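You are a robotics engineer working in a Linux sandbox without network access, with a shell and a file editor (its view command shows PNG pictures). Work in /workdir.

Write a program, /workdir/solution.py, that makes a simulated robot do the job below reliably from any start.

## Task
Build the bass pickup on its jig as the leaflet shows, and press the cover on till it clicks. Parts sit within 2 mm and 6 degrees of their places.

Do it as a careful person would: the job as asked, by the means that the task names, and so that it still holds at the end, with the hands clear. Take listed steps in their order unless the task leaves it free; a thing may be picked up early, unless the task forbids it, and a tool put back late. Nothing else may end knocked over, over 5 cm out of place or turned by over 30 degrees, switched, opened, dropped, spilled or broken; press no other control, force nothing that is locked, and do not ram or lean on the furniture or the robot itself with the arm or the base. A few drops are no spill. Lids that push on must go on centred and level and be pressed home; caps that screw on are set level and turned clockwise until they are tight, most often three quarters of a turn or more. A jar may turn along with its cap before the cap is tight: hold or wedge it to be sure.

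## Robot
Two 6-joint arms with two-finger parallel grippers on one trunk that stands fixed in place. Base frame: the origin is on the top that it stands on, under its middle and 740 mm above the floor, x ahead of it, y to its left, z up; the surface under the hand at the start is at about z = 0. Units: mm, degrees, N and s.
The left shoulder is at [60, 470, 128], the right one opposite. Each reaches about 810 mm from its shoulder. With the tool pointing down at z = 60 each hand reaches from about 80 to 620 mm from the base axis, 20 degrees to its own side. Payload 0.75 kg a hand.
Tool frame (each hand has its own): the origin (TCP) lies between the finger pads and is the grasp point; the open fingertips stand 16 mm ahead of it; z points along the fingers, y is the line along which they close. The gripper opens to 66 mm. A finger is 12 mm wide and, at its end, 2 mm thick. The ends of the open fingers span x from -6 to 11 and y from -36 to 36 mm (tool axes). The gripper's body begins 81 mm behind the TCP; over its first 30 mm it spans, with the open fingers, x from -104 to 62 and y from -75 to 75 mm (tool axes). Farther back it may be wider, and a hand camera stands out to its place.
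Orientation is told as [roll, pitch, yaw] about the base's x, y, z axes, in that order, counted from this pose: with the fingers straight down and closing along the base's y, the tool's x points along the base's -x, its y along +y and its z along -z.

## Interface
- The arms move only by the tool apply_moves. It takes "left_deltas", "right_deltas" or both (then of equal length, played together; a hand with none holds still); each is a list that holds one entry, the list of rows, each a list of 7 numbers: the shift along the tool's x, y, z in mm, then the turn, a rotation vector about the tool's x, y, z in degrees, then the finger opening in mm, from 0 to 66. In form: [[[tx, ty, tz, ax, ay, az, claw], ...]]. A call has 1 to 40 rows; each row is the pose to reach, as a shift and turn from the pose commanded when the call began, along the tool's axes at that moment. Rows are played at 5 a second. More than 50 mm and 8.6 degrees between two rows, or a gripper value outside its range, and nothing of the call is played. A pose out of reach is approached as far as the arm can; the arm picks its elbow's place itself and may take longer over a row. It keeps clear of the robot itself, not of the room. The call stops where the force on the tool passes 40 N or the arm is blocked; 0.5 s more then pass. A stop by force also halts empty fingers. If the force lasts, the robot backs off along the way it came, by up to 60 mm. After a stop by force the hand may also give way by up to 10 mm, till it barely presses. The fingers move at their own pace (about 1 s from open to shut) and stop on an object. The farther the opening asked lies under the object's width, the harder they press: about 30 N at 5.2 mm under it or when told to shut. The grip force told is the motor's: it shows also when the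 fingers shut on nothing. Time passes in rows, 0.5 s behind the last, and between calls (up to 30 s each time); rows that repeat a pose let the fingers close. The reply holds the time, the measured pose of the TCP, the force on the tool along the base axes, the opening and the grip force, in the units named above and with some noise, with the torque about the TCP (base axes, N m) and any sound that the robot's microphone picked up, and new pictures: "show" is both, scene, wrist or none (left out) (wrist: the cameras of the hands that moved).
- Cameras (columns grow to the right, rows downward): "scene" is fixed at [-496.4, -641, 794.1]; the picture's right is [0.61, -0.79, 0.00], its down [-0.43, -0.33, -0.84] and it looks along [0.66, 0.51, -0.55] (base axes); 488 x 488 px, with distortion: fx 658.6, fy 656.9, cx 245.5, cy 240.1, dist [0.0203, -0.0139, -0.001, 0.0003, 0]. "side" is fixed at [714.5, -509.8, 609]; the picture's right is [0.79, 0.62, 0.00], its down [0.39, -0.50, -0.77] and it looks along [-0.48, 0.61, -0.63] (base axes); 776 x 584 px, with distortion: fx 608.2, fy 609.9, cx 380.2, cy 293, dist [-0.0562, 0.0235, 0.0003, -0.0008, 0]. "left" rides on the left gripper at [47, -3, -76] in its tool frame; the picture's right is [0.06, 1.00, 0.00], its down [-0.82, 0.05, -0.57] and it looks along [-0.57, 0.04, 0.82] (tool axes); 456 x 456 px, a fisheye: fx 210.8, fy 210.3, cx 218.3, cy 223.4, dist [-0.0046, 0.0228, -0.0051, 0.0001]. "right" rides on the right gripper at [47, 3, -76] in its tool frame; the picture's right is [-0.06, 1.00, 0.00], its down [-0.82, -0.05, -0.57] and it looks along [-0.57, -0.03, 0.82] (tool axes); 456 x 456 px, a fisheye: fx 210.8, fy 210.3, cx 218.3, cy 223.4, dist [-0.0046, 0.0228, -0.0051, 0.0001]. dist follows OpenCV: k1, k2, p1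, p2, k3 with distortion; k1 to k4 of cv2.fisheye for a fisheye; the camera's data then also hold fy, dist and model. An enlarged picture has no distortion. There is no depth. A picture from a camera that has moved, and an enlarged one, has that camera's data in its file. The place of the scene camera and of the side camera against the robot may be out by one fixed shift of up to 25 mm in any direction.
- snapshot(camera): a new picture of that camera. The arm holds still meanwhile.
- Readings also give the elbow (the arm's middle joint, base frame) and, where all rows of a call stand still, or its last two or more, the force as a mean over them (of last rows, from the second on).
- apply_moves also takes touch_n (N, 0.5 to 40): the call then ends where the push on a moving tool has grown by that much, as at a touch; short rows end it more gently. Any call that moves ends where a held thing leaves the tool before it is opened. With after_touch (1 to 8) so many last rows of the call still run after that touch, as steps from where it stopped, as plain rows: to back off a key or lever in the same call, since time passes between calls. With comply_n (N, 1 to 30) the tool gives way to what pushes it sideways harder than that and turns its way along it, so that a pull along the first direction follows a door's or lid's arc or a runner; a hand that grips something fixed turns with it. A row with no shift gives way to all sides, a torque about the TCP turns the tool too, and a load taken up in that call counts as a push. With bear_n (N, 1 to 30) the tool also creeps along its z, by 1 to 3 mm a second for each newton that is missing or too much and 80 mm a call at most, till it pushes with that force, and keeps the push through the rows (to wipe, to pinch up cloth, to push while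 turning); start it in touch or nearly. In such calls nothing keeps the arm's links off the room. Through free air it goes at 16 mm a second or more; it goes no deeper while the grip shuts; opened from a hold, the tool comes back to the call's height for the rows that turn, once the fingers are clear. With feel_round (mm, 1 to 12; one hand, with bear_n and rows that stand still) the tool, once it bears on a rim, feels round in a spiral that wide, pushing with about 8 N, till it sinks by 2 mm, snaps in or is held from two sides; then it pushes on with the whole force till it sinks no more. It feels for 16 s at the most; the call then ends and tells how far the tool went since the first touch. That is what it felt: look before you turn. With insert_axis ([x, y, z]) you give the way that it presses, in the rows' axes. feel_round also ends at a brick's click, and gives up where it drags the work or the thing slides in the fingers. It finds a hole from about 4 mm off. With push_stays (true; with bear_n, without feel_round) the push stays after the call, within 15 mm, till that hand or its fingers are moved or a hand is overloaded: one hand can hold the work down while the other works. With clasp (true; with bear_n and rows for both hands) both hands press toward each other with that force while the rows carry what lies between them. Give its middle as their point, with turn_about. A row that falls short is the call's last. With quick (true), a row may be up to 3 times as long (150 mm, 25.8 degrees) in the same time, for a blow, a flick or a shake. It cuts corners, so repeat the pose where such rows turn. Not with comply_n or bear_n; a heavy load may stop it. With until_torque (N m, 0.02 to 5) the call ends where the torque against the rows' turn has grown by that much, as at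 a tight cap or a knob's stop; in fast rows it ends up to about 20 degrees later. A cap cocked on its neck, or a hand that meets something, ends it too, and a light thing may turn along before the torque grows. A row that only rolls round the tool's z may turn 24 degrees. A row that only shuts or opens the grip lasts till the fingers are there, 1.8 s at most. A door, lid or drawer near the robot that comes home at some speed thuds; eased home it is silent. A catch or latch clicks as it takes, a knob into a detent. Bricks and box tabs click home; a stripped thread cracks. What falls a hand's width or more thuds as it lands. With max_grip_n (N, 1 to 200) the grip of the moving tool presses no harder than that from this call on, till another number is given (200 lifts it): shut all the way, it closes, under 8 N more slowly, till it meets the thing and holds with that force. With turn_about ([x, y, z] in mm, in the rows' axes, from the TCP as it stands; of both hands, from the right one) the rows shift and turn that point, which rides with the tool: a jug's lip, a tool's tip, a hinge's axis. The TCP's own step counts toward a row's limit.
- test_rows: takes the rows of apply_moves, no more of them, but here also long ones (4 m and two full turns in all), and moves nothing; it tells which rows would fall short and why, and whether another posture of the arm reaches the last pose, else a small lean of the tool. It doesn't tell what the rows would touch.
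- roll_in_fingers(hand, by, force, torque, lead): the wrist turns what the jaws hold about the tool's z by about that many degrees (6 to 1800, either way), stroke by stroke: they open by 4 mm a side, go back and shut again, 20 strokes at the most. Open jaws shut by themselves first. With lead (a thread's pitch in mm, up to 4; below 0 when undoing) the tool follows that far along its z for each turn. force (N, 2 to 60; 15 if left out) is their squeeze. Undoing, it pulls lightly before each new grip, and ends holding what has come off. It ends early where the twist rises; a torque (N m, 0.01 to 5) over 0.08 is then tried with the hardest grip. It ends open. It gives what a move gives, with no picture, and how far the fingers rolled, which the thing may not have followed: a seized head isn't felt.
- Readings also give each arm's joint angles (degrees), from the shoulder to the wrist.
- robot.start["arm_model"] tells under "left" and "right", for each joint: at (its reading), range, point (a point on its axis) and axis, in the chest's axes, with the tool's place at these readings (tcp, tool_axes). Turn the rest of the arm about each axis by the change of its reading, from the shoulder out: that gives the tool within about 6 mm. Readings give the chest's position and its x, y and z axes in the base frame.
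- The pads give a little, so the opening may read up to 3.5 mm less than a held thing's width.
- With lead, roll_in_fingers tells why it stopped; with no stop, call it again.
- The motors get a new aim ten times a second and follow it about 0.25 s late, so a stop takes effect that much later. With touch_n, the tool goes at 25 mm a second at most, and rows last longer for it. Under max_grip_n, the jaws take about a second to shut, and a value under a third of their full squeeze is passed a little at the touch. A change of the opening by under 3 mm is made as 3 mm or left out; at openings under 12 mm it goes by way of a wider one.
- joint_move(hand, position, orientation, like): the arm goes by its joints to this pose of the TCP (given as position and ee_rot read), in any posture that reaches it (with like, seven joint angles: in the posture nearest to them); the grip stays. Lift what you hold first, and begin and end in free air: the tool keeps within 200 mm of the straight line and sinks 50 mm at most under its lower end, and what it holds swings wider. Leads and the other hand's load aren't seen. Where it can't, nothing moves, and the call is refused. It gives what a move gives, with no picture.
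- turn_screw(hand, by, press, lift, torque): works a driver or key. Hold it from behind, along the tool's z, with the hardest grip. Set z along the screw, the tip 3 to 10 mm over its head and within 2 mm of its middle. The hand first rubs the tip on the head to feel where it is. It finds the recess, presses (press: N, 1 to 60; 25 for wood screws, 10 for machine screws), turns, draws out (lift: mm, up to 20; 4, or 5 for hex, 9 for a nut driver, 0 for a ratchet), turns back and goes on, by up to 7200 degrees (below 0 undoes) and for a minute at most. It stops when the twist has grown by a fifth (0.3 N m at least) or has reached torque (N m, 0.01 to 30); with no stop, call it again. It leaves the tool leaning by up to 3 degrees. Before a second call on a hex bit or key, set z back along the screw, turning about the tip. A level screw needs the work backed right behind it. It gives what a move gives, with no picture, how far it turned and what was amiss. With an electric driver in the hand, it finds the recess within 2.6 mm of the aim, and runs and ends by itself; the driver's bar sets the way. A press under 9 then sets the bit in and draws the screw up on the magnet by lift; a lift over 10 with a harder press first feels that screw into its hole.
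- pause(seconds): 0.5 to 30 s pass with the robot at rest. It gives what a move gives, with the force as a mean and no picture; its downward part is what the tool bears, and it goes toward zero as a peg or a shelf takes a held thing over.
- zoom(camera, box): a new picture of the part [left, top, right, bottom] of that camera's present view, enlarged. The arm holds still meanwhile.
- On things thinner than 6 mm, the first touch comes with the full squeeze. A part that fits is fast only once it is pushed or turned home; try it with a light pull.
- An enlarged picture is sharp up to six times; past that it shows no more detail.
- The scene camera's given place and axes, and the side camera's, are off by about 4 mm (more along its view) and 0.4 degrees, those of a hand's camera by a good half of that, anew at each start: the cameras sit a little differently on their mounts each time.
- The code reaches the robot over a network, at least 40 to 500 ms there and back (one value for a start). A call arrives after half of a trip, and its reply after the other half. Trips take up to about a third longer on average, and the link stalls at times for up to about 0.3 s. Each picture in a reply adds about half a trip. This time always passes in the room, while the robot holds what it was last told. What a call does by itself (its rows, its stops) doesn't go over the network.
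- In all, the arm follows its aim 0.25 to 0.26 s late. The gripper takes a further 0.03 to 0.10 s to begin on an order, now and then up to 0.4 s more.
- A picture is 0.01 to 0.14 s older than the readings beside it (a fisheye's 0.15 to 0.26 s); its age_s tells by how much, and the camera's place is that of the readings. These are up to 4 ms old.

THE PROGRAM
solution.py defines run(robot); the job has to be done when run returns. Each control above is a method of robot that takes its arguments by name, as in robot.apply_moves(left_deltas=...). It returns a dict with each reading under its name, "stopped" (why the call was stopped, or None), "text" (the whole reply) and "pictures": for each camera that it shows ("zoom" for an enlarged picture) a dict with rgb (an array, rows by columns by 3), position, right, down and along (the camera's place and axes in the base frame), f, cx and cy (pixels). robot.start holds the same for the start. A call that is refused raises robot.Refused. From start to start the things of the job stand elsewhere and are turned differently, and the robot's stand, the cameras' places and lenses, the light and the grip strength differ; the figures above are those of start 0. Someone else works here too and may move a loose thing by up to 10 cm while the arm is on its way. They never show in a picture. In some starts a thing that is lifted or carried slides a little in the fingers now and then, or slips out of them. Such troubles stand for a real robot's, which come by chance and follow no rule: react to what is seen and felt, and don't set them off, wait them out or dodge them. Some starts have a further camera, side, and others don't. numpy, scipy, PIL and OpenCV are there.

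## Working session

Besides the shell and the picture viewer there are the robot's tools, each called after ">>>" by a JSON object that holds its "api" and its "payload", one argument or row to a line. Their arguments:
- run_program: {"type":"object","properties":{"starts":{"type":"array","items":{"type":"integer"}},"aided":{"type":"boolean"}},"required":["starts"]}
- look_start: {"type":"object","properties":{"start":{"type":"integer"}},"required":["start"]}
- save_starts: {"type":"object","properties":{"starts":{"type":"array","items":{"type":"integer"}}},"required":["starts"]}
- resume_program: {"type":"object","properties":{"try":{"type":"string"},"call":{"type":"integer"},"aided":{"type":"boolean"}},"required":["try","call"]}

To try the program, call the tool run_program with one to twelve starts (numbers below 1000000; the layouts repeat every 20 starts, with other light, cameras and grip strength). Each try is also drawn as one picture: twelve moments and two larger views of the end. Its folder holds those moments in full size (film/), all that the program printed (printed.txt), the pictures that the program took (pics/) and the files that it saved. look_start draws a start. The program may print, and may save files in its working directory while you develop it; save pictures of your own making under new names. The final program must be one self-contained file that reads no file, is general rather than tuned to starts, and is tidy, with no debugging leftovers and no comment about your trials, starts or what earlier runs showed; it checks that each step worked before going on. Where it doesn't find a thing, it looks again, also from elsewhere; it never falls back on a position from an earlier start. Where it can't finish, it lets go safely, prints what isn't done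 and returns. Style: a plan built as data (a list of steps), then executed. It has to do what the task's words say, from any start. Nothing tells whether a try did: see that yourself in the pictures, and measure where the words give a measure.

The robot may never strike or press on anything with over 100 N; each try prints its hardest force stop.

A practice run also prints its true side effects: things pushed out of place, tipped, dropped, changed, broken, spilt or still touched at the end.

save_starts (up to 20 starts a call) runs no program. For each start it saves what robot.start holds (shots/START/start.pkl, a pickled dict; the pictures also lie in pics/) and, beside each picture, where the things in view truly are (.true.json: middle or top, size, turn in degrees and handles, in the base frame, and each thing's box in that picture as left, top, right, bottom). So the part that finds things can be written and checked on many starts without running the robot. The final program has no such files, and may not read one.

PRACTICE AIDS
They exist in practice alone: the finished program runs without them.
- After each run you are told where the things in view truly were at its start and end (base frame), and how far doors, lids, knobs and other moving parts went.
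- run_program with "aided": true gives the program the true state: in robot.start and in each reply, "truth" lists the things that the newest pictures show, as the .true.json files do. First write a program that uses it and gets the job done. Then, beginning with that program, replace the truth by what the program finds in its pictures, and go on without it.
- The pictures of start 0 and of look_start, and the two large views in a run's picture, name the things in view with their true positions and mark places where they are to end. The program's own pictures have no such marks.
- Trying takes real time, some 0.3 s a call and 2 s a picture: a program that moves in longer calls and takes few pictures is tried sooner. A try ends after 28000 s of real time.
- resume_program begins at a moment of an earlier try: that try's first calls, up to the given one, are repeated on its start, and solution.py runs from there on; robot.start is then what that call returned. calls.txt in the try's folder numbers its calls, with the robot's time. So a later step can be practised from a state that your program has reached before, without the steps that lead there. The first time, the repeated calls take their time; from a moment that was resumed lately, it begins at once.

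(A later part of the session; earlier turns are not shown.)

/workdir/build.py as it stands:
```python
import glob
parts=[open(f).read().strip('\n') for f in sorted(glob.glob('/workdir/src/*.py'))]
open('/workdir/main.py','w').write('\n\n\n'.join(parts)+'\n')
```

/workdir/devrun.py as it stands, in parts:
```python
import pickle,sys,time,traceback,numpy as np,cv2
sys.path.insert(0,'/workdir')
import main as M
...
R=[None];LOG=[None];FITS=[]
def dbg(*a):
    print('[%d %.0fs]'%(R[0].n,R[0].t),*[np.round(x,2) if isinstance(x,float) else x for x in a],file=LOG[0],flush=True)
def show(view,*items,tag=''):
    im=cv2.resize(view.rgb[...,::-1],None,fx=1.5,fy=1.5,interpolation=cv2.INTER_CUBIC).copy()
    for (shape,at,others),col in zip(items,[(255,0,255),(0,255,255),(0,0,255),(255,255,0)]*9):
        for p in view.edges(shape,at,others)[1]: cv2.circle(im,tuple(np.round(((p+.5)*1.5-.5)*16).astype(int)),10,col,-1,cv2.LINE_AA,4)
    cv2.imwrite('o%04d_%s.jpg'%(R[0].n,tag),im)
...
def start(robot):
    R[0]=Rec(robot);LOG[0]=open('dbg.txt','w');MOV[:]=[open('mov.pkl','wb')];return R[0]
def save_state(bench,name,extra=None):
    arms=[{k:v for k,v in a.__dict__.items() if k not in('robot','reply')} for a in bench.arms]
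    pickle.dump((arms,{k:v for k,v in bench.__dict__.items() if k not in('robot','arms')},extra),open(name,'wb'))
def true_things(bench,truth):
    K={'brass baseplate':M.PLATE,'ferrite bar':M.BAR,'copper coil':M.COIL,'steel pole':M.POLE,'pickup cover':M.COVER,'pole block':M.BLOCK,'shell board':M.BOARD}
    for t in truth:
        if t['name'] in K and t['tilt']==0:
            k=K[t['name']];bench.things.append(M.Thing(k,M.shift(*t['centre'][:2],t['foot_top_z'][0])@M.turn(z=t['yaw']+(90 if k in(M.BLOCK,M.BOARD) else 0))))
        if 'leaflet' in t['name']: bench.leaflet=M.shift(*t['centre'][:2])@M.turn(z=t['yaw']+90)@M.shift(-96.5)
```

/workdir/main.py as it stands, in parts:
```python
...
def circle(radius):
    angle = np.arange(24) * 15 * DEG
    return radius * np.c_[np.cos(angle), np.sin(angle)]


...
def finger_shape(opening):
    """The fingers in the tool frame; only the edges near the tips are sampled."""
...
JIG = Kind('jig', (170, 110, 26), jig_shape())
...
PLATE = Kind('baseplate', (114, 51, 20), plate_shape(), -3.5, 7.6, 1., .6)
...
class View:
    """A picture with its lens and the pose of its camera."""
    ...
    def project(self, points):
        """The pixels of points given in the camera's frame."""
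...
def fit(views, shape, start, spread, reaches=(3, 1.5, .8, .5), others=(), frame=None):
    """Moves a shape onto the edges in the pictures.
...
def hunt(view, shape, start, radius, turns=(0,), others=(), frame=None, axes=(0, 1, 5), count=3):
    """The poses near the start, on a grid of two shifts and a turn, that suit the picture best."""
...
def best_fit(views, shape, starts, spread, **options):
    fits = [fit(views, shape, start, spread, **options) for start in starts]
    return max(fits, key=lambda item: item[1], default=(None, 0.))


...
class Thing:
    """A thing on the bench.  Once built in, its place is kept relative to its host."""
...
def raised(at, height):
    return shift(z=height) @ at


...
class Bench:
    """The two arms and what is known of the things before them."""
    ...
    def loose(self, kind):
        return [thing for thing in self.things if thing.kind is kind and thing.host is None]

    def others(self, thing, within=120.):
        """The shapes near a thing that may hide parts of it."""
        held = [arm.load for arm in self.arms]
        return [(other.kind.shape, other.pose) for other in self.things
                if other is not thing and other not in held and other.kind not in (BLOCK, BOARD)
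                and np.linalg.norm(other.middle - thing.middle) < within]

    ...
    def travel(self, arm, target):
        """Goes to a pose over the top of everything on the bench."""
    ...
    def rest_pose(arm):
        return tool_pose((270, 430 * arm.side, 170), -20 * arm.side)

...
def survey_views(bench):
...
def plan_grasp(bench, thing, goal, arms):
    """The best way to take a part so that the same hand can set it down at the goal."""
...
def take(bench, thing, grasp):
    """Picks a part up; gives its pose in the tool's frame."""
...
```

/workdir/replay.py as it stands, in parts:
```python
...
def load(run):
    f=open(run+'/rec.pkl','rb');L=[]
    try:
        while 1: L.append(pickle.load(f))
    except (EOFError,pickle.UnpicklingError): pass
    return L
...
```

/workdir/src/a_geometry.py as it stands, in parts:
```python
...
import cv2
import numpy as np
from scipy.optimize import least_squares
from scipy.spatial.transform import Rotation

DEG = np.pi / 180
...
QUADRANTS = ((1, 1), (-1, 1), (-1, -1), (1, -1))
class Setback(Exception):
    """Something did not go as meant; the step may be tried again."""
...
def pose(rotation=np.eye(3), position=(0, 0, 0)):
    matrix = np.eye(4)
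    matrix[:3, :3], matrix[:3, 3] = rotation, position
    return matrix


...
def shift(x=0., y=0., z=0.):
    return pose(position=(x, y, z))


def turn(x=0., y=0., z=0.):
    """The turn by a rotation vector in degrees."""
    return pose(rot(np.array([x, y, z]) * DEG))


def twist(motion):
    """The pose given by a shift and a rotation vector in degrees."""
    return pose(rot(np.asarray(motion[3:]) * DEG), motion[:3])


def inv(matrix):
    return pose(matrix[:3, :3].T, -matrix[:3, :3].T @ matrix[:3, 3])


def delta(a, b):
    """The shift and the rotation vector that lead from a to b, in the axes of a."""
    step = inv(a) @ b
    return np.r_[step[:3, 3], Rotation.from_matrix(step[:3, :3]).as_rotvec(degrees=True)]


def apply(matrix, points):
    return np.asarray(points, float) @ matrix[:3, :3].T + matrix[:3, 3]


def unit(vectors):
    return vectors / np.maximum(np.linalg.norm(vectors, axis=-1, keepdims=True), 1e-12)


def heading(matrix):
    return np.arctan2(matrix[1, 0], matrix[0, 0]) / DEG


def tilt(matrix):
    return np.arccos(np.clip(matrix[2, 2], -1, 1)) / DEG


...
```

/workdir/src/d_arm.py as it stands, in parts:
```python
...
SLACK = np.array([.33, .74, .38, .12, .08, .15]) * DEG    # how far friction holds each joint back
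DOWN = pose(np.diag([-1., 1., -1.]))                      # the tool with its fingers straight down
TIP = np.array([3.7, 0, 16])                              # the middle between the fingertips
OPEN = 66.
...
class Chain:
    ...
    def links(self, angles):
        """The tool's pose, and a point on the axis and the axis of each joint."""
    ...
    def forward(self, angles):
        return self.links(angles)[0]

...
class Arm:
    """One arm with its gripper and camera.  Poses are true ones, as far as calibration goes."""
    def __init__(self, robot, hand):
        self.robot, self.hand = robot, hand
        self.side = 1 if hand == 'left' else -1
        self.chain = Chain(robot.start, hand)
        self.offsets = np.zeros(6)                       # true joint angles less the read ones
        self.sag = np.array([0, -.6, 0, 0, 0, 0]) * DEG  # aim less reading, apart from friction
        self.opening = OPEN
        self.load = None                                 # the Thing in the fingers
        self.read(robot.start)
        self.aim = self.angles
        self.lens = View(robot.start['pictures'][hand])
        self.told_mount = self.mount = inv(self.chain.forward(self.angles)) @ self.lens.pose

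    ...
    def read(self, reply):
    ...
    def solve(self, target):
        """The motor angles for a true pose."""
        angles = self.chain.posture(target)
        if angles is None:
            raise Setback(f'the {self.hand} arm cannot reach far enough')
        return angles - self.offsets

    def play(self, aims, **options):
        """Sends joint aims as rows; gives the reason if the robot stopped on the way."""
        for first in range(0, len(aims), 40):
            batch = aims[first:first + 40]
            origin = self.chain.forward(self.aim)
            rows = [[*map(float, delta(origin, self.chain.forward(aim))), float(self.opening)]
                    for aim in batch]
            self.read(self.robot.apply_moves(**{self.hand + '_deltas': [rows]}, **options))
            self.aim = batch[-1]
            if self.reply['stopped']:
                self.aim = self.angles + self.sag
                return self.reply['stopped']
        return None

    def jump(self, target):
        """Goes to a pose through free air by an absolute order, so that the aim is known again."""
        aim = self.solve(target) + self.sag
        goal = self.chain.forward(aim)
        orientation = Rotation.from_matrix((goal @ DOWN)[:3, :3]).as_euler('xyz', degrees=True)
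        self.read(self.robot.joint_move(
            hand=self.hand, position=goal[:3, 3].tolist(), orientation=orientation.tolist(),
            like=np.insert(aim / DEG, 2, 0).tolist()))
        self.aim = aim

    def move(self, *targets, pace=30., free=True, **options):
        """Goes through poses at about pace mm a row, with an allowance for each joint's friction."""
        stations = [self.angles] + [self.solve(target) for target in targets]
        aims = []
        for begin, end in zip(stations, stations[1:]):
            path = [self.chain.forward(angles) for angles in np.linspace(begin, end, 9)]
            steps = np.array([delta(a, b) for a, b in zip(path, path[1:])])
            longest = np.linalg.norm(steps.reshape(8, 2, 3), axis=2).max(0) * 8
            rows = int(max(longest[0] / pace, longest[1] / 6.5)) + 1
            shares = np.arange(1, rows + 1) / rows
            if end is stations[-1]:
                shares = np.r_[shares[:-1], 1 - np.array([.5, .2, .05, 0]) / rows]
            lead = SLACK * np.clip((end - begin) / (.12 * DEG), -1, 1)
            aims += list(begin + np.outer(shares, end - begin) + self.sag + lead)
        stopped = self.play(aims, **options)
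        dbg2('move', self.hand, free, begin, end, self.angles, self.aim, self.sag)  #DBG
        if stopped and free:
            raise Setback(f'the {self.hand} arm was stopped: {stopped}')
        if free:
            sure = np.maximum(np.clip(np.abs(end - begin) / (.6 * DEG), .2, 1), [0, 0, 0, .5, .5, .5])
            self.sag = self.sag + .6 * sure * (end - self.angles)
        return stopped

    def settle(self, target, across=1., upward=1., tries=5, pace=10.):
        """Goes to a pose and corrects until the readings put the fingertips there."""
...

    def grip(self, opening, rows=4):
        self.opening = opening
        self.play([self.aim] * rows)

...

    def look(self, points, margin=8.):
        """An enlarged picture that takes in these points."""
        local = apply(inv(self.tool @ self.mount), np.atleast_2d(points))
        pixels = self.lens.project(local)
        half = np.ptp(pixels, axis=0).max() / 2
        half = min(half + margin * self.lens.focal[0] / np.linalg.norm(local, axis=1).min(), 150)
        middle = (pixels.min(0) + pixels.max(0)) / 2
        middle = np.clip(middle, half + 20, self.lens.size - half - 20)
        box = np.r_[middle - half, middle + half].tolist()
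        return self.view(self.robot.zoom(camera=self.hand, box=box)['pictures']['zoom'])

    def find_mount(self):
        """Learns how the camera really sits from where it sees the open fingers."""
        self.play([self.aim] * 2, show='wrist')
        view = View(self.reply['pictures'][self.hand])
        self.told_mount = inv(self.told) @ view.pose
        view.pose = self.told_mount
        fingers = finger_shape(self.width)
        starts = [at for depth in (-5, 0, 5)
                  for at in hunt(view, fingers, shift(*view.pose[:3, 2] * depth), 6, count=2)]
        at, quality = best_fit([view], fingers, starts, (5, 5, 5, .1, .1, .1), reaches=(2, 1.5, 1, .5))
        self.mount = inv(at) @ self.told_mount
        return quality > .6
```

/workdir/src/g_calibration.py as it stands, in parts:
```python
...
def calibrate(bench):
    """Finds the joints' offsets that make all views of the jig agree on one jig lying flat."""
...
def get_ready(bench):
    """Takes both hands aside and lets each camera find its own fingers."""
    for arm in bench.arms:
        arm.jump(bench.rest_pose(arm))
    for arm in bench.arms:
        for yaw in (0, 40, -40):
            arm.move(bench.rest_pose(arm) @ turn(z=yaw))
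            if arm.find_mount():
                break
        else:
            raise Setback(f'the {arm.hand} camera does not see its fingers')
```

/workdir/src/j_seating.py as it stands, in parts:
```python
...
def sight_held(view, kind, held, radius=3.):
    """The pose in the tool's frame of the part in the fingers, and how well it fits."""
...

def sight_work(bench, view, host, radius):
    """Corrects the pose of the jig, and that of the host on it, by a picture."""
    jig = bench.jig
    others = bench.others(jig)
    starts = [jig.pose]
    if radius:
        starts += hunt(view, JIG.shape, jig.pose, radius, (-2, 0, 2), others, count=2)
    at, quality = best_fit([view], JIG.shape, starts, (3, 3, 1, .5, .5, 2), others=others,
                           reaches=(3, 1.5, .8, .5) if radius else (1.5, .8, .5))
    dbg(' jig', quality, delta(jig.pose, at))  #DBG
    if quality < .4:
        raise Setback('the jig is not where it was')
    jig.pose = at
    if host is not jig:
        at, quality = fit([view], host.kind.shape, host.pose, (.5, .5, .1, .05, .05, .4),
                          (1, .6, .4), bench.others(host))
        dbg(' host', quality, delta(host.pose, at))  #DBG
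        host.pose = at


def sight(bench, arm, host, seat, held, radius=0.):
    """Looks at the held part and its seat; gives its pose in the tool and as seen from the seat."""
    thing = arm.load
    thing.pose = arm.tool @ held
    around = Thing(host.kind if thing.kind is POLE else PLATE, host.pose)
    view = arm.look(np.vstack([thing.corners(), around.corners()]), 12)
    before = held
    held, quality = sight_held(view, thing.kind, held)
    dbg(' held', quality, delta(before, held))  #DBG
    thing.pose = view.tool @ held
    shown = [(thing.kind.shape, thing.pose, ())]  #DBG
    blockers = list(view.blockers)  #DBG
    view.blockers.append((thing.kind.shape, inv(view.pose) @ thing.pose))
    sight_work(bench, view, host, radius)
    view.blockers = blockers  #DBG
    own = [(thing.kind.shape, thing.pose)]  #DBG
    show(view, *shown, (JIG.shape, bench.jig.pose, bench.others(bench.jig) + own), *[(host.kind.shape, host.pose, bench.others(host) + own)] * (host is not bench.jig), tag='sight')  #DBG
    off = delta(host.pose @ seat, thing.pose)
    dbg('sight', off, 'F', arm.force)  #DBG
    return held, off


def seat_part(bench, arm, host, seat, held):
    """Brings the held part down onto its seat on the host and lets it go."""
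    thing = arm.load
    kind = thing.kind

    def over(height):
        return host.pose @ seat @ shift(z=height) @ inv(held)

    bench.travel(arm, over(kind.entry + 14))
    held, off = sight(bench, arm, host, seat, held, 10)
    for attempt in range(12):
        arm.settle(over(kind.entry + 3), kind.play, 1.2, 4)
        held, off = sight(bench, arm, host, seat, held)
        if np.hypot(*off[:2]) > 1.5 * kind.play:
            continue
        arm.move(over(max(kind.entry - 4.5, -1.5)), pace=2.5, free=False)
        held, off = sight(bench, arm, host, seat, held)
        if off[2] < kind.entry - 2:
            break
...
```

```bash
cd /workdir && python - <<'E'
import re
def sub(f,a,b,n=1):
    s=open(f).read();assert a in s,(f,a);open(f,'w').write(s.replace(a,b,n))
sub('src/a_geometry.py',"""def inv(matrix):
    return pose(matrix[:3, :3].T, -matrix[:3, :3].T @ matrix[:3, 3])


""","")
sub('src/a_geometry.py',"import numpy as np\n","import numpy as np\nfrom numpy.linalg import inv\n")
f='src/d_arm.py'
sub(f,"DOWN = pose","DROOP = np.array([0, -1.55, -.5, 0, 0, 0]) * DEG / 500     # aim less reading for each mm of leverage\nDOWN = pose")
sub(f,"self.sag = np.array([0, -.6, 0, 0, 0, 0]) * DEG  # aim less reading, apart from friction","self.bias = np.array([0, .4, -.35, 0, 0, 0]) * DEG  # aim less reading, apart from friction and weight")
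sub(f,"""    def play(self""","""    def sag(self, angles):
        \"\"\"How far the aim has to lie from the angles for the arm to rest at them.\"\"\"
        tool, points, axes = self.chain.links(angles)
        return self.bias + DROOP * np.cross(axes, points - apply(tool, (0, 0, -110)))[:, 2]

    def play(self""")
sub(f,"self.aim = self.angles + self.sag\n","self.aim = self.angles\n")
sub(f,"""        aim = self.solve(target) + self.sag
""","""        aim = self.solve(target)
        aim = aim + self.sag(aim)
""")
sub(f,"aims += list(begin + np.outer(shares, end - begin) + self.sag + lead)","aims += [angles + self.sag(angles) + lead for angles in begin + np.outer(shares, end - begin)]")
sub(f,"self.angles, self.aim, self.sag)  #DBG","self.angles, self.aim, self.bias)  #DBG")
sub(f,"self.sag = self.sag + .6 * sure * (end - self.angles)","self.bias = self.bias + .35 * sure * (end - self.angles)")
s=open(f).read()
a=s.index("    def look(self");b=s.index("    def find_mount")
s=s[:a]+'''    def look(self, points, margin=8.):
        """An enlarged picture that takes in these points."""
        local = apply(inv(self.tool @ self.mount), np.atleast_2d(points))
        flat = np.clip(local[:, :2] / np.maximum(local[:, 2:], 1), -1.3, 1.3)
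        middle = (flat.min(0) + flat.max(0)) / 2
        half = np.ptp(flat, axis=0).max() / 2 + margin / local[:, 2].mean()
        corners = self.lens.project(np.c_[middle + half * np.array(QUADRANTS), np.ones(4)])
        box = np.sort(corners, axis=0)[1:3].ravel().clip(0, self.lens.size[0] - 1)
        return self.view(self.robot.zoom(camera=self.hand, box=box.tolist())['pictures']['zoom'])

    def find_mount(self, poses):
        """Learns how the camera really sits from where it sees the open fingers."""
        views, told = [], [self.told_mount]
        for target in poses:
            self.move(target, show='wrist')
            views.append(View(self.reply['pictures'][self.hand]))
            told.append(inv(self.told) @ views[-1].pose)
        self.told_mount = told[0] @ twist(np.mean([delta(told[0], mount) for mount in told], axis=0))
        for view in views:
            view.pose = self.told_mount
        fingers, along = finger_shape(self.width), self.told_mount[:3, 2]
        starts = [at for view, depth in itertools.product(views, (-5, 0, 5))
                  for at in hunt(view, fingers, shift(*along * depth), 6, count=1)]
        at, quality = best_fit(views, fingers, starts, (5, 5, 5, .1, .1, .1), reaches=(2, 1.5, 1, .5))
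        dbg('mount', self.hand, quality, at[:3, 3])  #DBG
        self.mount = inv(at) @ self.told_mount
        return quality > .5
'''
open(f,'w').write(s)
f='src/g_calibration.py'
s=open(f).read()
a=s.index("        for yaw in (0, 40, -40):")
s=s[:a]+'''        poses = [bench.rest_pose(arm) @ turn(z=yaw) for yaw in (35, -35, 0)]
        if not (arm.find_mount(poses) or arm.find_mount([raised(at, -80) for at in poses])):
            raise Setback(f'the {arm.hand} camera does not see its fingers')
'''
open(f,'w').write(s)
E
cat >> devrun.py <<'E'
def load_state(robot,name):
    arms,rest,extra=pickle.load(open(name,'rb'))
    b=M.Bench.__new__(M.Bench);b.__dict__.update(rest);b.robot=robot;b.arms=[]
    for d in arms:
        a=M.Arm.__new__(M.Arm);a.__dict__.update(d);a.robot=robot;a.reply=robot.start;b.arms.append(a)
    kinds={k.name:k for k in vars(M).values() if isinstance(k,M.Kind)}
    for t in b.things: t.kind=kinds[t.kind.name]
    return b,extra
E
python - <<'E'
s=open('/workdir/src/j_seating.py').read()
a=s.index("def sight(bench")
s=s[:a]+'''def sight(bench, arm, host, seat, held, radius=0.):
    """Looks at the held part and its seat; gives its pose in the tool and as seen from the seat."""
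    thing = arm.load
    thing.pose = arm.tool @ held
    wide = arm.look(bench.jig.corners(), 0) if radius else None
    view = arm.look(np.vstack([thing.corners(), Thing(thing.kind, host.pose @ seat @ shift(z=thing.kind.entry)).corners()]), 18)
    before = held
    held, quality = sight_held(view, thing.kind, held)
    dbg(' held', quality, delta(before, held), 'f', view.focal[0])  #DBG
    thing.pose = view.tool @ held
    shown = [(thing.kind.shape, thing.pose, ())]  #DBG
    blockers = list(view.blockers)  #DBG
    views = [view] if wide is None else [view, wide]
    for one in views:
        one.blockers.append((thing.kind.shape, inv(one.pose) @ thing.pose))
    sight_work(bench, views, host, radius)
    view.blockers = blockers  #DBG
    own = [(thing.kind.shape, thing.pose)]  #DBG
    show(view, *shown, (JIG.shape, bench.jig.pose, bench.others(bench.jig) + own), *[(host.kind.shape, host.pose, bench.others(host) + own)] * (host is not bench.jig), tag='sight')  #DBG
    off = delta(host.pose @ seat, thing.pose)
    dbg('sight', off, 'F', arm.force)  #DBG
    return held, off


def feel_in(arm, axis, force=5., width=3.):
    tool = arm.chain.forward(arm.angles)
    ahead = arm.chain.forward(arm.solve(shift(*axis * 5) @ arm.tool))
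    way = unit(delta(tool, ahead)[:3])
    z0 = arm.tip
    arm.play([arm.aim] * 3, bear_n=force, feel_round=width, insert_axis=way.tolist())
    dbg('FELT', arm.tip - z0, arm.force, [l for l in arm.reply['text'].split('\\n') if not l.startswith(('left', 'right', 'chest'))])


def seat_part(bench, arm, host, seat, held):
    """Brings the held part down onto its seat on the host and lets it go."""
    thing = arm.load
    kind = thing.kind

    def over(height):
        return host.pose @ seat @ shift(z=height) @ inv(held)

    bench.travel(arm, over(kind.entry + 14))
    held, off = sight(bench, arm, host, seat, held, 10)
    for attempt in range(3):
        arm.settle(over(kind.entry + 4), 1., 1.5, 3)
        held, off = sight(bench, arm, host, seat, held)
        if np.hypot(*off[:2]) < 1.5:
            break
    keep(bench, arm, host, seat, held)  #DBG
    finish_seat(bench, arm, host, seat, held)


def finish_seat(bench, arm, host, seat, held):
    thing = arm.load
    kind = thing.kind

    def over(height):
        return host.pose @ seat @ shift(z=height) @ inv(held)

    for attempt in range(6):
        arm.move(over(max(kind.entry - 4.5, -1.5)), pace=2.5, free=False)
        held, off = sight(bench, arm, host, seat, held)
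        if off[2] < kind.entry - 1.8:
            break
        centre = over(max(kind.entry - 4, -1.5))
        z0 = arm.tip  #DBG
        arm.move(centre, pace=2.5, free=False)
        dbg('slid', arm.tip - z0)  #DBG
        for radius in (.7, 1.2):
            arm.circle(centre, radius)
            dbg('circled', radius, arm.tip - z0, arm.force)  #DBG
        held, off = sight(bench, arm, host, seat, held)
        if off[2] < kind.entry - 1.8:
            break
        arm.settle(over(kind.entry + 3), 1., 1.5, 3)
    else:
        raise Setback(f'the {kind.name} does not go onto its seat')
    dbg('IN', kind.name, attempt)  #DBG
    arm.move(over(kind.release), pace=2.5, free=False)
    held, off = sight(bench, arm, host, seat, held)
    arm.grip(kind.size[1] + 6)
    arm.load = None
    thing.host, thing.place = host, seat
    arm.move(raised(arm.tool, 35), pace=6)
    arm.grip(OPEN, 3)
    view = arm.look(Thing(PLATE, host.pose).corners(), 15)
    sight_work(bench, [view], host, 3)
    at, quality = fit([view], kind.shape, thing.pose, (1, 1, 3, 2, 2, 1), others=bench.others(thing))
    show(view, (kind.shape, at, bench.others(thing)), tag='check')  #DBG
    dbg('CHECK', kind.name, quality, delta(thing.pose, at))  #DBG
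'''
s=s.replace("def sight_work(bench, view, host","def sight_work(bench, views, host").replace("hunt(view, JIG.shape","hunt(views[-1], JIG.shape").replace("best_fit([view], JIG.shape","best_fit(views, JIG.shape").replace("fit([view], host.kind.shape","fit(views, host.kind.shape")
s=s.replace("""    if quality < .4:
        raise Setback('the jig is not where it was')
    jig.pose = at""","""    if quality > .4:
        jig.pose = at
    elif radius:
        raise Setback('the jig is not where it was')""")
open('/workdir/src/j_seating.py','w').write(s)
f='/workdir/src/d_arm.py'
s=open(f).read()
s=s.replace('''    def grip(self''','''    def circle(self, centre, radius):
        """Rubs once round a pose, in the level plane, and back to it."""
        angle = np.arange(14) * 30 * DEG
        path = [self.solve(shift(radius * np.cos(a), radius * np.sin(a)) @ centre) for a in angle]
        path = np.array([self.angles, *path, *[self.solve(centre)] * 2])
        leads = SLACK * np.clip(np.diff(path, axis=0) / (.02 * DEG), -1, 1)
        return self.play([angles + self.sag(angles) + lead for angles, lead in zip(path[1:], leads)])

    def grip(self''')
open(f,'w').write(s)
E
cat >> devrun.py <<'E'
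def keep(bench,*extra):
    n=R[0].n;arm=extra[0];save_state(bench,'st%04d.pkl'%n,(bench.arms.index(arm),)+extra[1:]);dbg('KEEP',n,arm.load.kind.name if arm.load else '')
M.keep=keep
E
cat > solution.py <<'E'
import sys
sys.path.insert(0,'/workdir')
from devrun import *
def run(robot):
    robot=start(robot);b=M.Bench(robot)
    M.get_ready(b)
    M.calibrate(b);dbg('jig',b.jig.pose[:2,3],M.heading(b.jig.pose))
    views=M.survey_views(b);save_state(b,'state.pkl',views)
    true_things(b,robot.start['truth'])
    def put(kind,host,seat,arm):
        t=b.loose(kind)[0];g=M.plan_grasp(b,t,host.pose@seat,[arm]);dbg('GRASP',kind.name,g.cost,g.opening,M.tilt(g.tool))
        held=M.take(b,t,g);M.seat_part(b,arm,host,seat@g.place_turn,held);return t
    L,Rr=b.arms
    try:
        p=put(M.PLATE,b.jig,M.shift(z=26),L)
        put(M.BAR,p,M.shift(z=2),L)
        cs=[put(M.COIL,p,M.shift(0,y,8.25),Rr) for y in M.COIL_ROWS]
        for c in cs:
            for x in M.POLE_SLOTS: put(M.POLE,c,M.shift(x,0,-6.25),Rr)
        put(M.COVER,p,M.shift(z=2),L)
    except M.Setback as e: print(e)
E
python build.py && python -c "import main" && python lay.py | grep -n -i -E "^(start|[0-9]+)" | head -5
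```

```text
(no output)
```

>>> {"api": "run_program", "payload": {
  "starts": [18,1],
  "aided": true
}}

```text
start 18: the program ran to its end; ended at 654 s after 370 calls; force stops 0; side effects: none; picture: runs/014_start18/film.png
truly, at the start (base frame, mm): pickup jig middle [346.0, 52.0, 17.0], turned -64.0 degrees; brass baseplate middle [265.0, 240.0, 26.0], turned -90.0 degrees; ferrite bar middle [325.0, 240.0, 19.0], turned -90.0 degrees; copper coil middle [348.0, -165.0, 21.0], turned -90.0 degrees; copper coil middle [419.0, -196.0, 21.0], turned -104.0 degrees; steel pole middle [198.0, -120.0, 12.0], turned 6.0 degrees; steel pole middle [383.0, -78.0, 12.0], turned 102.0 degrees; steel pole middle [220.0, -77.0, 12.0], turned -26.0 degrees; steel pole middle [193.0, -197.0, 12.0], turned 59.0 degrees; steel pole middle [292.0, -111.0, 18.0], turned -90.0 degrees; steel pole middle [292.0, -147.0, 18.0], turned -90.0 degrees; steel pole middle [292.0, -183.0, 18.0], turned -90.0 degrees; steel pole middle [292.0, -219.0, 18.0], turned -90.0 degrees; pickup cover middle [408.0, 227.0, 19.0], turned -70.0 degrees; pickup leaflet middle [566.0, 50.0, 133.0], turned -92.0 degrees; shell board middle [320.0, 240.0, 8.0], turned -90.0 degrees
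truly, at the end (base frame, mm): pickup jig middle [346.0, 52.0, 17.0], turned -64.0 degrees; brass baseplate middle [346.0, 52.0, 36.0], turned -64.0 degrees; ferrite bar middle [346.0, 52.0, 31.0], turned -64.0 degrees; copper coil middle [356.0, 56.0, 41.0], turned 116.0 degrees; copper coil middle [336.0, 46.0, 41.0], turned -63.0 degrees; steel pole middle [369.0, 30.0, 40.0], turned 72.0 degrees; steel pole middle [360.0, 48.0, 40.0], turned 29.0 degrees; steel pole middle [352.0, 65.0, 40.0], turned -106.0 degrees; steel pole middle [343.0, 82.0, 40.0], turned -17.0 degrees; steel pole middle [348.0, 21.0, 40.0], turned 24.0 degrees; steel pole middle [340.0, 38.0, 40.0], turned 53.0 degrees; steel pole middle [331.0, 54.0, 40.0], turned 48.0 degrees; steel pole middle [323.0, 72.0, 40.0], turned 13.0 degrees; pickup cover middle [346.0, 51.0, 40.0], turned -63.0 degrees; pickup leaflet middle [566.0, 50.0, 133.0], turned -92.0 degrees; shell board middle [320.0, 240.0, 8.0], turned -90.0 degrees

start 1: the program ran to its end; ended at 295 s after 163 calls; force stops 0; side effects: pu magnet is still touched; picture: runs/014_start1/film.png
truly, at the start (base frame, mm): pickup jig middle [302.0, 42.0, 17.0], turned -82.0 degrees; brass baseplate middle [267.0, 238.0, 26.0], turned -89.0 degrees; ferrite bar middle [327.0, 239.0, 19.0], turned -89.0 degrees; copper coil middle [292.0, -104.0, 21.0], turned 29.0 degrees; copper coil middle [417.0, -111.0, 21.0], turned 85.0 degrees; steel pole middle [379.0, -77.0, 12.0], turned 17.0 degrees; steel pole middle [438.0, -255.0, 12.0], turned 14.0 degrees; steel pole middle [209.0, -82.0, 12.0], turned -80.0 degrees; steel pole middle [250.0, -219.0, 18.0], turned -90.0 degrees; steel pole middle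 [377.0, -249.0, 12.0], turned 120.0 degrees; steel pole middle [343.0, -250.0, 12.0], turned -50.0 degrees; steel pole middle [292.0, -183.0, 18.0], turned -90.0 degrees; steel pole middle [292.0, -219.0, 18.0], turned -90.0 degrees; pickup cover middle [395.0, 239.0, 19.0], turned -89.0 degrees; shell board middle [322.0, 239.0, 8.0], turned -89.0 degrees; pole block middle [320.0, -165.0, 7.0], turned -90.0 degrees
truly, at the end (base frame, mm): pickup jig middle [302.0, 42.0, 17.0], turned -82.0 degrees; brass baseplate middle [302.0, 42.0, 36.0], turned -81.0 degrees; ferrite bar middle [301.0, 44.0, 36.0], turned -81.0 degrees; copper coil middle [292.0, -104.0, 21.0], turned 29.0 degrees; copper coil middle [417.0, -111.0, 21.0], turned 85.0 degrees; steel pole middle [379.0, -77.0, 12.0], turned 17.0 degrees; steel pole middle [438.0, -255.0, 12.0], turned 14.0 degrees; steel pole middle [209.0, -82.0, 12.0], turned -80.0 degrees; steel pole middle [250.0, -219.0, 18.0], turned -90.0 degrees; steel pole middle [377.0, -249.0, 12.0], turned 120.0 degrees; steel pole middle [343.0, -250.0, 12.0], turned -50.0 degrees; steel pole middle [292.0, -183.0, 18.0], turned -90.0 degrees; steel pole middle [292.0, -219.0, 18.0], turned -90.0 degrees; pickup cover middle [395.0, 239.0, 19.0], turned -89.0 degrees; shell board middle [322.0, 239.0, 8.0], turned -89.0 degrees; pole block middle [320.0, -165.0, 7.0], turned -90.0 degrees
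the ferrite bar does not go onto its seat
```

```bash
cd /workdir && grep -v -E " (jig|host|held) " runs/014_start18/dbg.txt | cut -c1-110
```

```text
[5 13s] mount left 0.96 [-0.46  1.49  0.51]
[8 22s] mount right 0.97 [-1.16  0.   -2.96]
[52 119s] cal [-1.21 -0.37  0.16  3.73 -0.75 -4.76 -0.01  0.02  0.02] [-0.51  0.07 -0.1   0.08  0.91 -0.58  0.
[74 157s] GRASP baseplate 0.0 61 180.0
[76 161s] measure baseplate 0.79 [ 2.46  1.71 -0.12  0.41  0.28 -0.2 ]
[81 169s] at grasp [-0.77  1.   -2.37 -0.49 -0.33  0.02]
[82 171s] closed 50.0 [-0.77  1.   -2.57 -0.49 -0.33  0.12]
[86 178s] sight [-0.47  3.05 21.73 -0.02  0.19  0.33] F [ 1.6 -2.5  3. ]
[90 183s] sight [-0.44  0.08 11.77 -0.13  0.21  0.02] F [ 2.2 -3.3 -4.6]
[90 183s] KEEP 90 baseplate
[92 186s] sight [-0.16  0.29  2.77 -0.11 -0.19  0.13] F [-1.9  3.9  0.7]
[92 186s] IN baseplate 0
[94 187s] sight [ 0.26 -0.06  1.55  0.12 -0.2  -0.06] F [-3.7  7.3  0.5]
[98 193s] CHECK baseplate 0.83 [ 0.34 -0.02  0.11 -0.15  0.43 -0.15]
[98 193s] GRASP ferrite bar 0.0 22 180.0
[100 197s] measure ferrite bar 0.8 [ 2.35  2.22 -0.28 -0.37  0.36 -0.16]
[102 201s] at grasp [-0.02  0.35  0.29 -0.08  0.   -0.05]
[103 203s] closed 10.8 [ 0.34  0.03  0.81  0.14  0.19 -0.05]
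[107 209s] sight [-0.23  1.1  16.55  0.33  0.07  0.1 ] F [ 2.  -3.   2.3]
[109 212s] sight [-0.73  0.01  6.94  0.03 -0.49  0.23] F [-0.2 -1.1  2.6]
[109 212s] KEEP 109 ferrite bar
[111 214s] sight [ 0.41  0.23  0.67  0.27 -1.13 -0.05] F [-2.7  5.4  1.5]
[111 214s] IN ferrite bar 0
[113 216s] sight [-0.96  0.23  0.21 -0.05  0.52 -0.21] F [-7.4 11.7 -1.1]
[117 222s] CHECK ferrite bar 0.79 [-0.01  0.08  0.83 -0.4  -2.09 -0.15]
[117 222s] GRASP coil 7.31 32 150.0
[120 233s] measure coil 0.88 [ 2.55  0.66 -0.58 -0.1  -0.04 -0.3 ]
[124 239s] at grasp [ 0.48 -0.24 -0.68 -0.    0.02 -0.08]
[125 241s] closed 21.4 [ 0.68 -0.24 -0.33 -0.    0.02 -0.08]
[130 254s] sight [-0.6   1.24 25.25 -0.38  0.24  0.13] F [0.4 1.6 2.8]
[134 259s] sight [-0.79 -0.63 18.82 -0.08  0.14  0.42] F [-3.3 -4.5 -4.1]
[134 259s] KEEP 134 coil
[136 261s] sight [-0.11 -0.17  8.29 -0.22 -0.09 -0.06] F [0.5 1.4 2.7]
[136 261s] IN coil 0
[138 263s] sight [-0.15  0.14  7.51 -0.18  0.29  0.23] F [ -6.3 -10.   -0.3]
[142 270s] CHECK coil 0.74 [ 0.09  0.34 -0.79  0.24  0.13  0.09]
[142 270s] GRASP coil 5.36 32 150.0
[144 274s] measure coil 0.89 [-3.29 -0.66 -0.94 -0.18 -0.01 -0.12]
[146 278s] at grasp [ 0.13 -0.17  0.26  0.01  0.05  0.51]
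[147 280s] closed 21.4 [ 0.79 -0.19  0.35 -0.05  0.26  0.25]
[151 287s] sight [ 0.54  0.1  26.67 -0.69  0.08 -0.23] F [0.8 0.6 3.8]
[154 290s] sight [-1.04 -0.23 16.44 -0.22  0.16  0.16] F [-7.7 -9.8 -1.9]
[154 290s] KEEP 154 coil
[156 293s] sight [-0.1  -0.19  9.17 -0.43 -0.14  0.1 ] F [2.7 3.1 5.2]
[156 293s] IN coil 0
[158 295s] sight [-0.05  0.3   9.35 -0.22 -0.11  0.25] F [ -8.8 -10.5   1.2]
[162 302s] CHECK coil 0.81 [-0.03  0.02 -0.64  0.26  0.31  0.11]
[162 302s] GRASP pole 3.23 19.5 160.0
[164 308s] measure pole 0.84 [ 0.28 -1.32  0.19 -0.06 -0.21 -0.  ]
[168 315s] at grasp [ 0.65 -0.24  0.28 -0.05 -0.06  0.07]
[169 317s] closed 8.0 [ 1.07 -1.44  1.28  0.34  0.05  0.07]
[173 323s] sight [-1.25 -2.42 33.78 -0.12 -0.22 -0.34] F [1.2 1.4 3.3]
[176 327s] sight [-0.53 -0.29 22.75  0.01  0.29  0.01] F [-6.5 -7.5 -1.9]
[176 327s] KEEP 176 pole
[178 330s] sight [ 4.08 -0.4  13.58 -0.09 -3.2  -0.12] F [1.8 1.  2.8]
[178 330s] IN pole 0
[180 332s] sight [ 4.78 -0.29 12.07 -0.43 -1.51 -0.01] F [-1.4 -1.3 -1. ]
[184 338s] CHECK pole 0.68 [-0.27 -0.37  0.2  -0.51 -0.37 -0.01]
[184 338s] GRASP pole 4.08 19.5 160.0
[186 342s] measure pole 0.73 [-3.02 -0.18 -0.24 -0.05 -0.12  0.  ]
[189 347s] at grasp [ 0.27 -0.05  0.75  0.07  0.07  0.24]
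[190 349s] closed 8.0 [ 0.31 -0.05  0.84  0.07  0.07 -0.05]
[194 355s] sight [ 0.17 -0.74 33.72  0.4  -0.18  0.24] F [0.  0.5 2.8]
[196 358s] sight [-0.3  -0.27 23.75 -0.01 -0.2   0.26] F [0.4 0.6 3.4]
[196 358s] KEEP 196 pole
[198 360s] sight [ 4.46 -0.1  10.77 -0.11 -3.85 -0.15] F [-2.7 -5.5  0.5]
[198 360s] IN pole 0
[200 362s] sight [ 4.73  0.55 12.    0.35 -7.89  0.42] F [-6.3 -9.1 -3.3]
[204 369s] CHECK pole 0.71 [-0.25 -0.34  0.02 -0.45 -0.02 -0.01]
[204 369s] GRASP pole 4.5 19.5 150.0
[206 374s] measure pole 0.79 [-1.8   0.47 -0.13 -0.12 -0.17 -0.  ]
[210 380s] at grasp [-0.29 -0.06  0.89  0.02 -0.22  0.05]
[211 383s] closed 8.0 [ 0.55  0.68  0.86 -0.38  0.08 -0.12]
[215 389s] sight [-0.61 -0.53 35.34 -0.01  0.14  0.15] F [0.9 0.1 3.6]
[217 392s] sight [-1.17 -1.09 23.95  0.13  0.53  0.45] F [0.8 0.7 2.9]
[219 393s] sight [-1.16 -1.06 23.02 -0.07  0.23  0.3 ] F [2.7 3.9 1.1]
[223 398s] sight [-0.8  -0.01 22.24  0.36  0.15 -0.36] F [-4.1 -7.4 -2.6]
[223 398s] KEEP 223 pole
[225 400s] sight [ 8.74 -0.04 11.53  0.93 -5.36 -0.09] F [0.7 1.2 4. ]
[225 400s] IN pole 0
[227 402s] sight [ 8.8  -0.15 10.29  0.25 -4.4  -0.17] F [-3.8 -7.7 -1.7]
[231 409s] CHECK pole 0.72 [-0.18  0.01  0.63 -0.66 -0.61  0.  ]
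[231 409s] GRASP pole 4.5 19.5 150.0
[233 414s] measure pole 0.82 [-1.48  0.66 -0.45 -0.13 -0.18  0.  ]
[237 421s] at grasp [ 0.37  0.18  0.25  0.02 -0.08 -0.21]
[238 423s] closed 8.0 [ 0.66  1.15  0.2  -0.13  0.13  0.05]
[242 430s] sight [-0.22 -1.3  35.71  0.12 -0.13 -0.24] F [1.  0.9 3.1]
[244 432s] sight [-0.66 -0.49 24.12 -0.12  0.1   0.23] F [0.9 0.  3.5]
[244 432s] KEEP 244 pole
[246 434s] sight [ 5.47 -0.05 13.97  0.21 -3.38  0.18] F [-0.1  1.4  2.7]
[246 434s] IN pole 0
[248 436s] sight [ 7.31 -0.46 12.08 -0.17 -4.06 -1.37] F [-3.1 -7.5 -1.4]
[252 443s] CHECK pole 0.7 [-0.31  0.12  0.97 -0.54 -0.83 -0.  ]
[252 443s] GRASP pole 3.0 19.5 160.0
[254 450s] measure pole 0.65 [ 1.92  1.05 -0.16 -0.05 -0.    0.  ]
[258 457s] at grasp [ 0.01 -0.09  0.52  0.01 -0.07  0.03]
[259 460s] closed 8.0 [ 0.26  0.31 -0.53 -0.19 -0.07  0.03]
[263 468s] sight [ 0.54  0.23 35.69 -0.63 -0.53  0.12] F [0.9 1.5 3.3]
[266 472s] sight [ 0.95 -0.16 22.45  0.49 -0.52  0.48] F [3.1 4.2 1.5]
[266 472s] KEEP 266 pole
[268 474s] sight [ 3.28 -0.51 12.85 -0.31 -2.27  0.4 ] F [-1.8 -4.9  0.5]
[268 474s] IN pole 0
[270 476s] sight [ 3.62 -0.66 11.82  0.55 -1.36 -0.45] F [-4.5 -8.9 -3. ]
[274 483s] CHECK pole 0.53 [-0.01  0.09  0.35 -0.13 -0.38  0.01]
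[274 483s] GRASP pole 3.0 19.5 160.0
[276 489s] measure pole 0.65 [ 1.84  1.51 -0.05 -0.1  -0.01 -0.  ]
[279 494s] at grasp [ 0.53  0.37  0.01 -0.09  0.05  0.14]
[280 497s] closed 8.0 [ 0.69  0.38 -1.   -0.16  0.25  0.24]
[284 506s] sight [-1.27  0.28 35.73  0.28  0.65 -0.15] F [0.  1.9 3.4]
[286 508s] sight [-0.98 -1.14 22.12 -0.09  0.04 -0.01] F [ 0.1 -1.2  2.6]
[289 511s] sight [-0.51 -0.92 22.47 -0.07  0.23  0.07] F [-0.5 -1.6 -4.6]
[289 511s] KEEP 289 pole
[291 514s] sight [ 4.53 -0.51 13.24 -1.16 -4.05 -0.16] F [ 0.8 -0.3  3.3]
[291 514s] IN pole 0
[293 516s] sight [ 4.45 -0.13 12.48  0.77 -5.07  0.19] F [-6.  -7.7 -2.6]
[297 523s] CHECK pole 0.67 [ 0.05 -0.09 -0.01 -0.23  0.59 -0.01]
[297 523s] GRASP pole 3.43 19.5 160.0
[299 530s] measure pole 0.65 [ 1.9   1.95 -0.02 -0.09  0.   -0.  ]
[304 538s] at grasp [ 0.33  0.38 -0.85 -0.19  0.05  0.05]
[305 540s] closed 8.0 [ 0.21  0.58 -0.59 -0.19  0.05  0.05]
[309 549s] sight [-0.17 -0.82 35.35 -0.24 -0.32  0.04] F [1.7 2.2 3.7]
[312 553s] sight [-0.71 -0.2  23.56  0.07 -0.17  0.21] F [ 0.2  0.9 -0.1]
[312 553s] KEEP 312 pole
[314 556s] sight [ 0.56 -0.43 17.7  -0.03 -1.    0.28] F [0.9 1.9 6.7]
[315 557s] slid [-0.83 -0.01 -1.67]
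[316 561s] circled 0.7 [-0.91  0.14 -2.07] [3.7 8.2 0. ]
[317 565s] circled 1.2 [-0.63 -0.03 -2.26] [ 0.2  1.4 -1.2]
[318 565s] sight [ 3.99 -0.09 12.2  -0.1  -3.47 -0.03] F [ 0.2  1.4 -1.2]
[318 565s] IN pole 0
[320 567s] sight [-1.89 -0.02 18.55 -0.16  3.25 -1.08] F [ -6.  -10.3  -0.6]
[324 574s] CHECK pole 0.19 [-0.25 -0.13 -1.33  0.26 -0.68 -0.01]
[324 574s] GRASP pole 4.5 19.5 150.0
[326 581s] measure pole 0.64 [ 1.46  2.35 -0.21 -0.14  0.   -0.  ]
[330 588s] at grasp [-0.25  0.11 -0.08  0.06 -0.06  0.04]
[331 590s] closed 8.0 [ 0.23  0.22 -1.03 -0.15  0.24  0.04]
[335 599s] sight [-0.16 -0.62 35.24  0.16  0.02  0.86] F [0.3 0.3 3.3]
[338 603s] sight [-1.02 -0.31 21.85  0.63  0.49  0.34] F [-2.9 -7.5 -0.2]
[338 603s] KEEP 338 pole
[340 605s] sight [ 8.84 -0.79 10.88 -1.38 -5.05 -0.05] F [1.8 0.7 1.7]
[340 605s] IN pole 0
[342 607s] sight [ 0.55 -0.02 14.82  1.42 -5.67 -0.1 ] F [-4.6 -8.  -0.9]
[346 614s] CHECK pole 0.74 [-0.12  0.06  1.35 -0.   -0.36 -0.01]
[346 614s] GRASP cover 0.05 61 180.0
[349 624s] measure cover 0.95 [ 3.06  1.3  -0.12  0.4   0.08  0.04]
[352 630s] at grasp [ 0.54  0.06  0.35 -0.09  0.07  0.1 ]
[353 632s] closed 49.8 [-0.57  0.56 -0.3  -0.11 -0.23  0.09]
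[357 638s] sight [ 2.07  0.51 33.8  -0.52 -0.03 -0.14] F [ 0.8 -1.2  3.5]
[360 642s] sight [-1.38 -0.71 23.39  0.07 -0.1  -0.05] F [ 0.5 -1.7 -5. ]
[362 643s] sight [-0.29 -0.91 23.5  -0.07 -0.3  -0.05] F [-2.1  2.6  0.1]
[362 643s] KEEP 362 cover
[364 646s] sight [ 0.04 -0.03 15.26  0.21 -0.17  0.06] F [ 1.7 -1.7  2.4]
[364 646s] IN cover 0
[366 648s] sight [-0.49  0.26  6.02  0.03 -0.12  0.04] F [ 0.8 -2.4  2.7]
[370 654s] CHECK cover 0.94 [ 0.11 -0.26  0.76  0.17  0.08  0.07]
```

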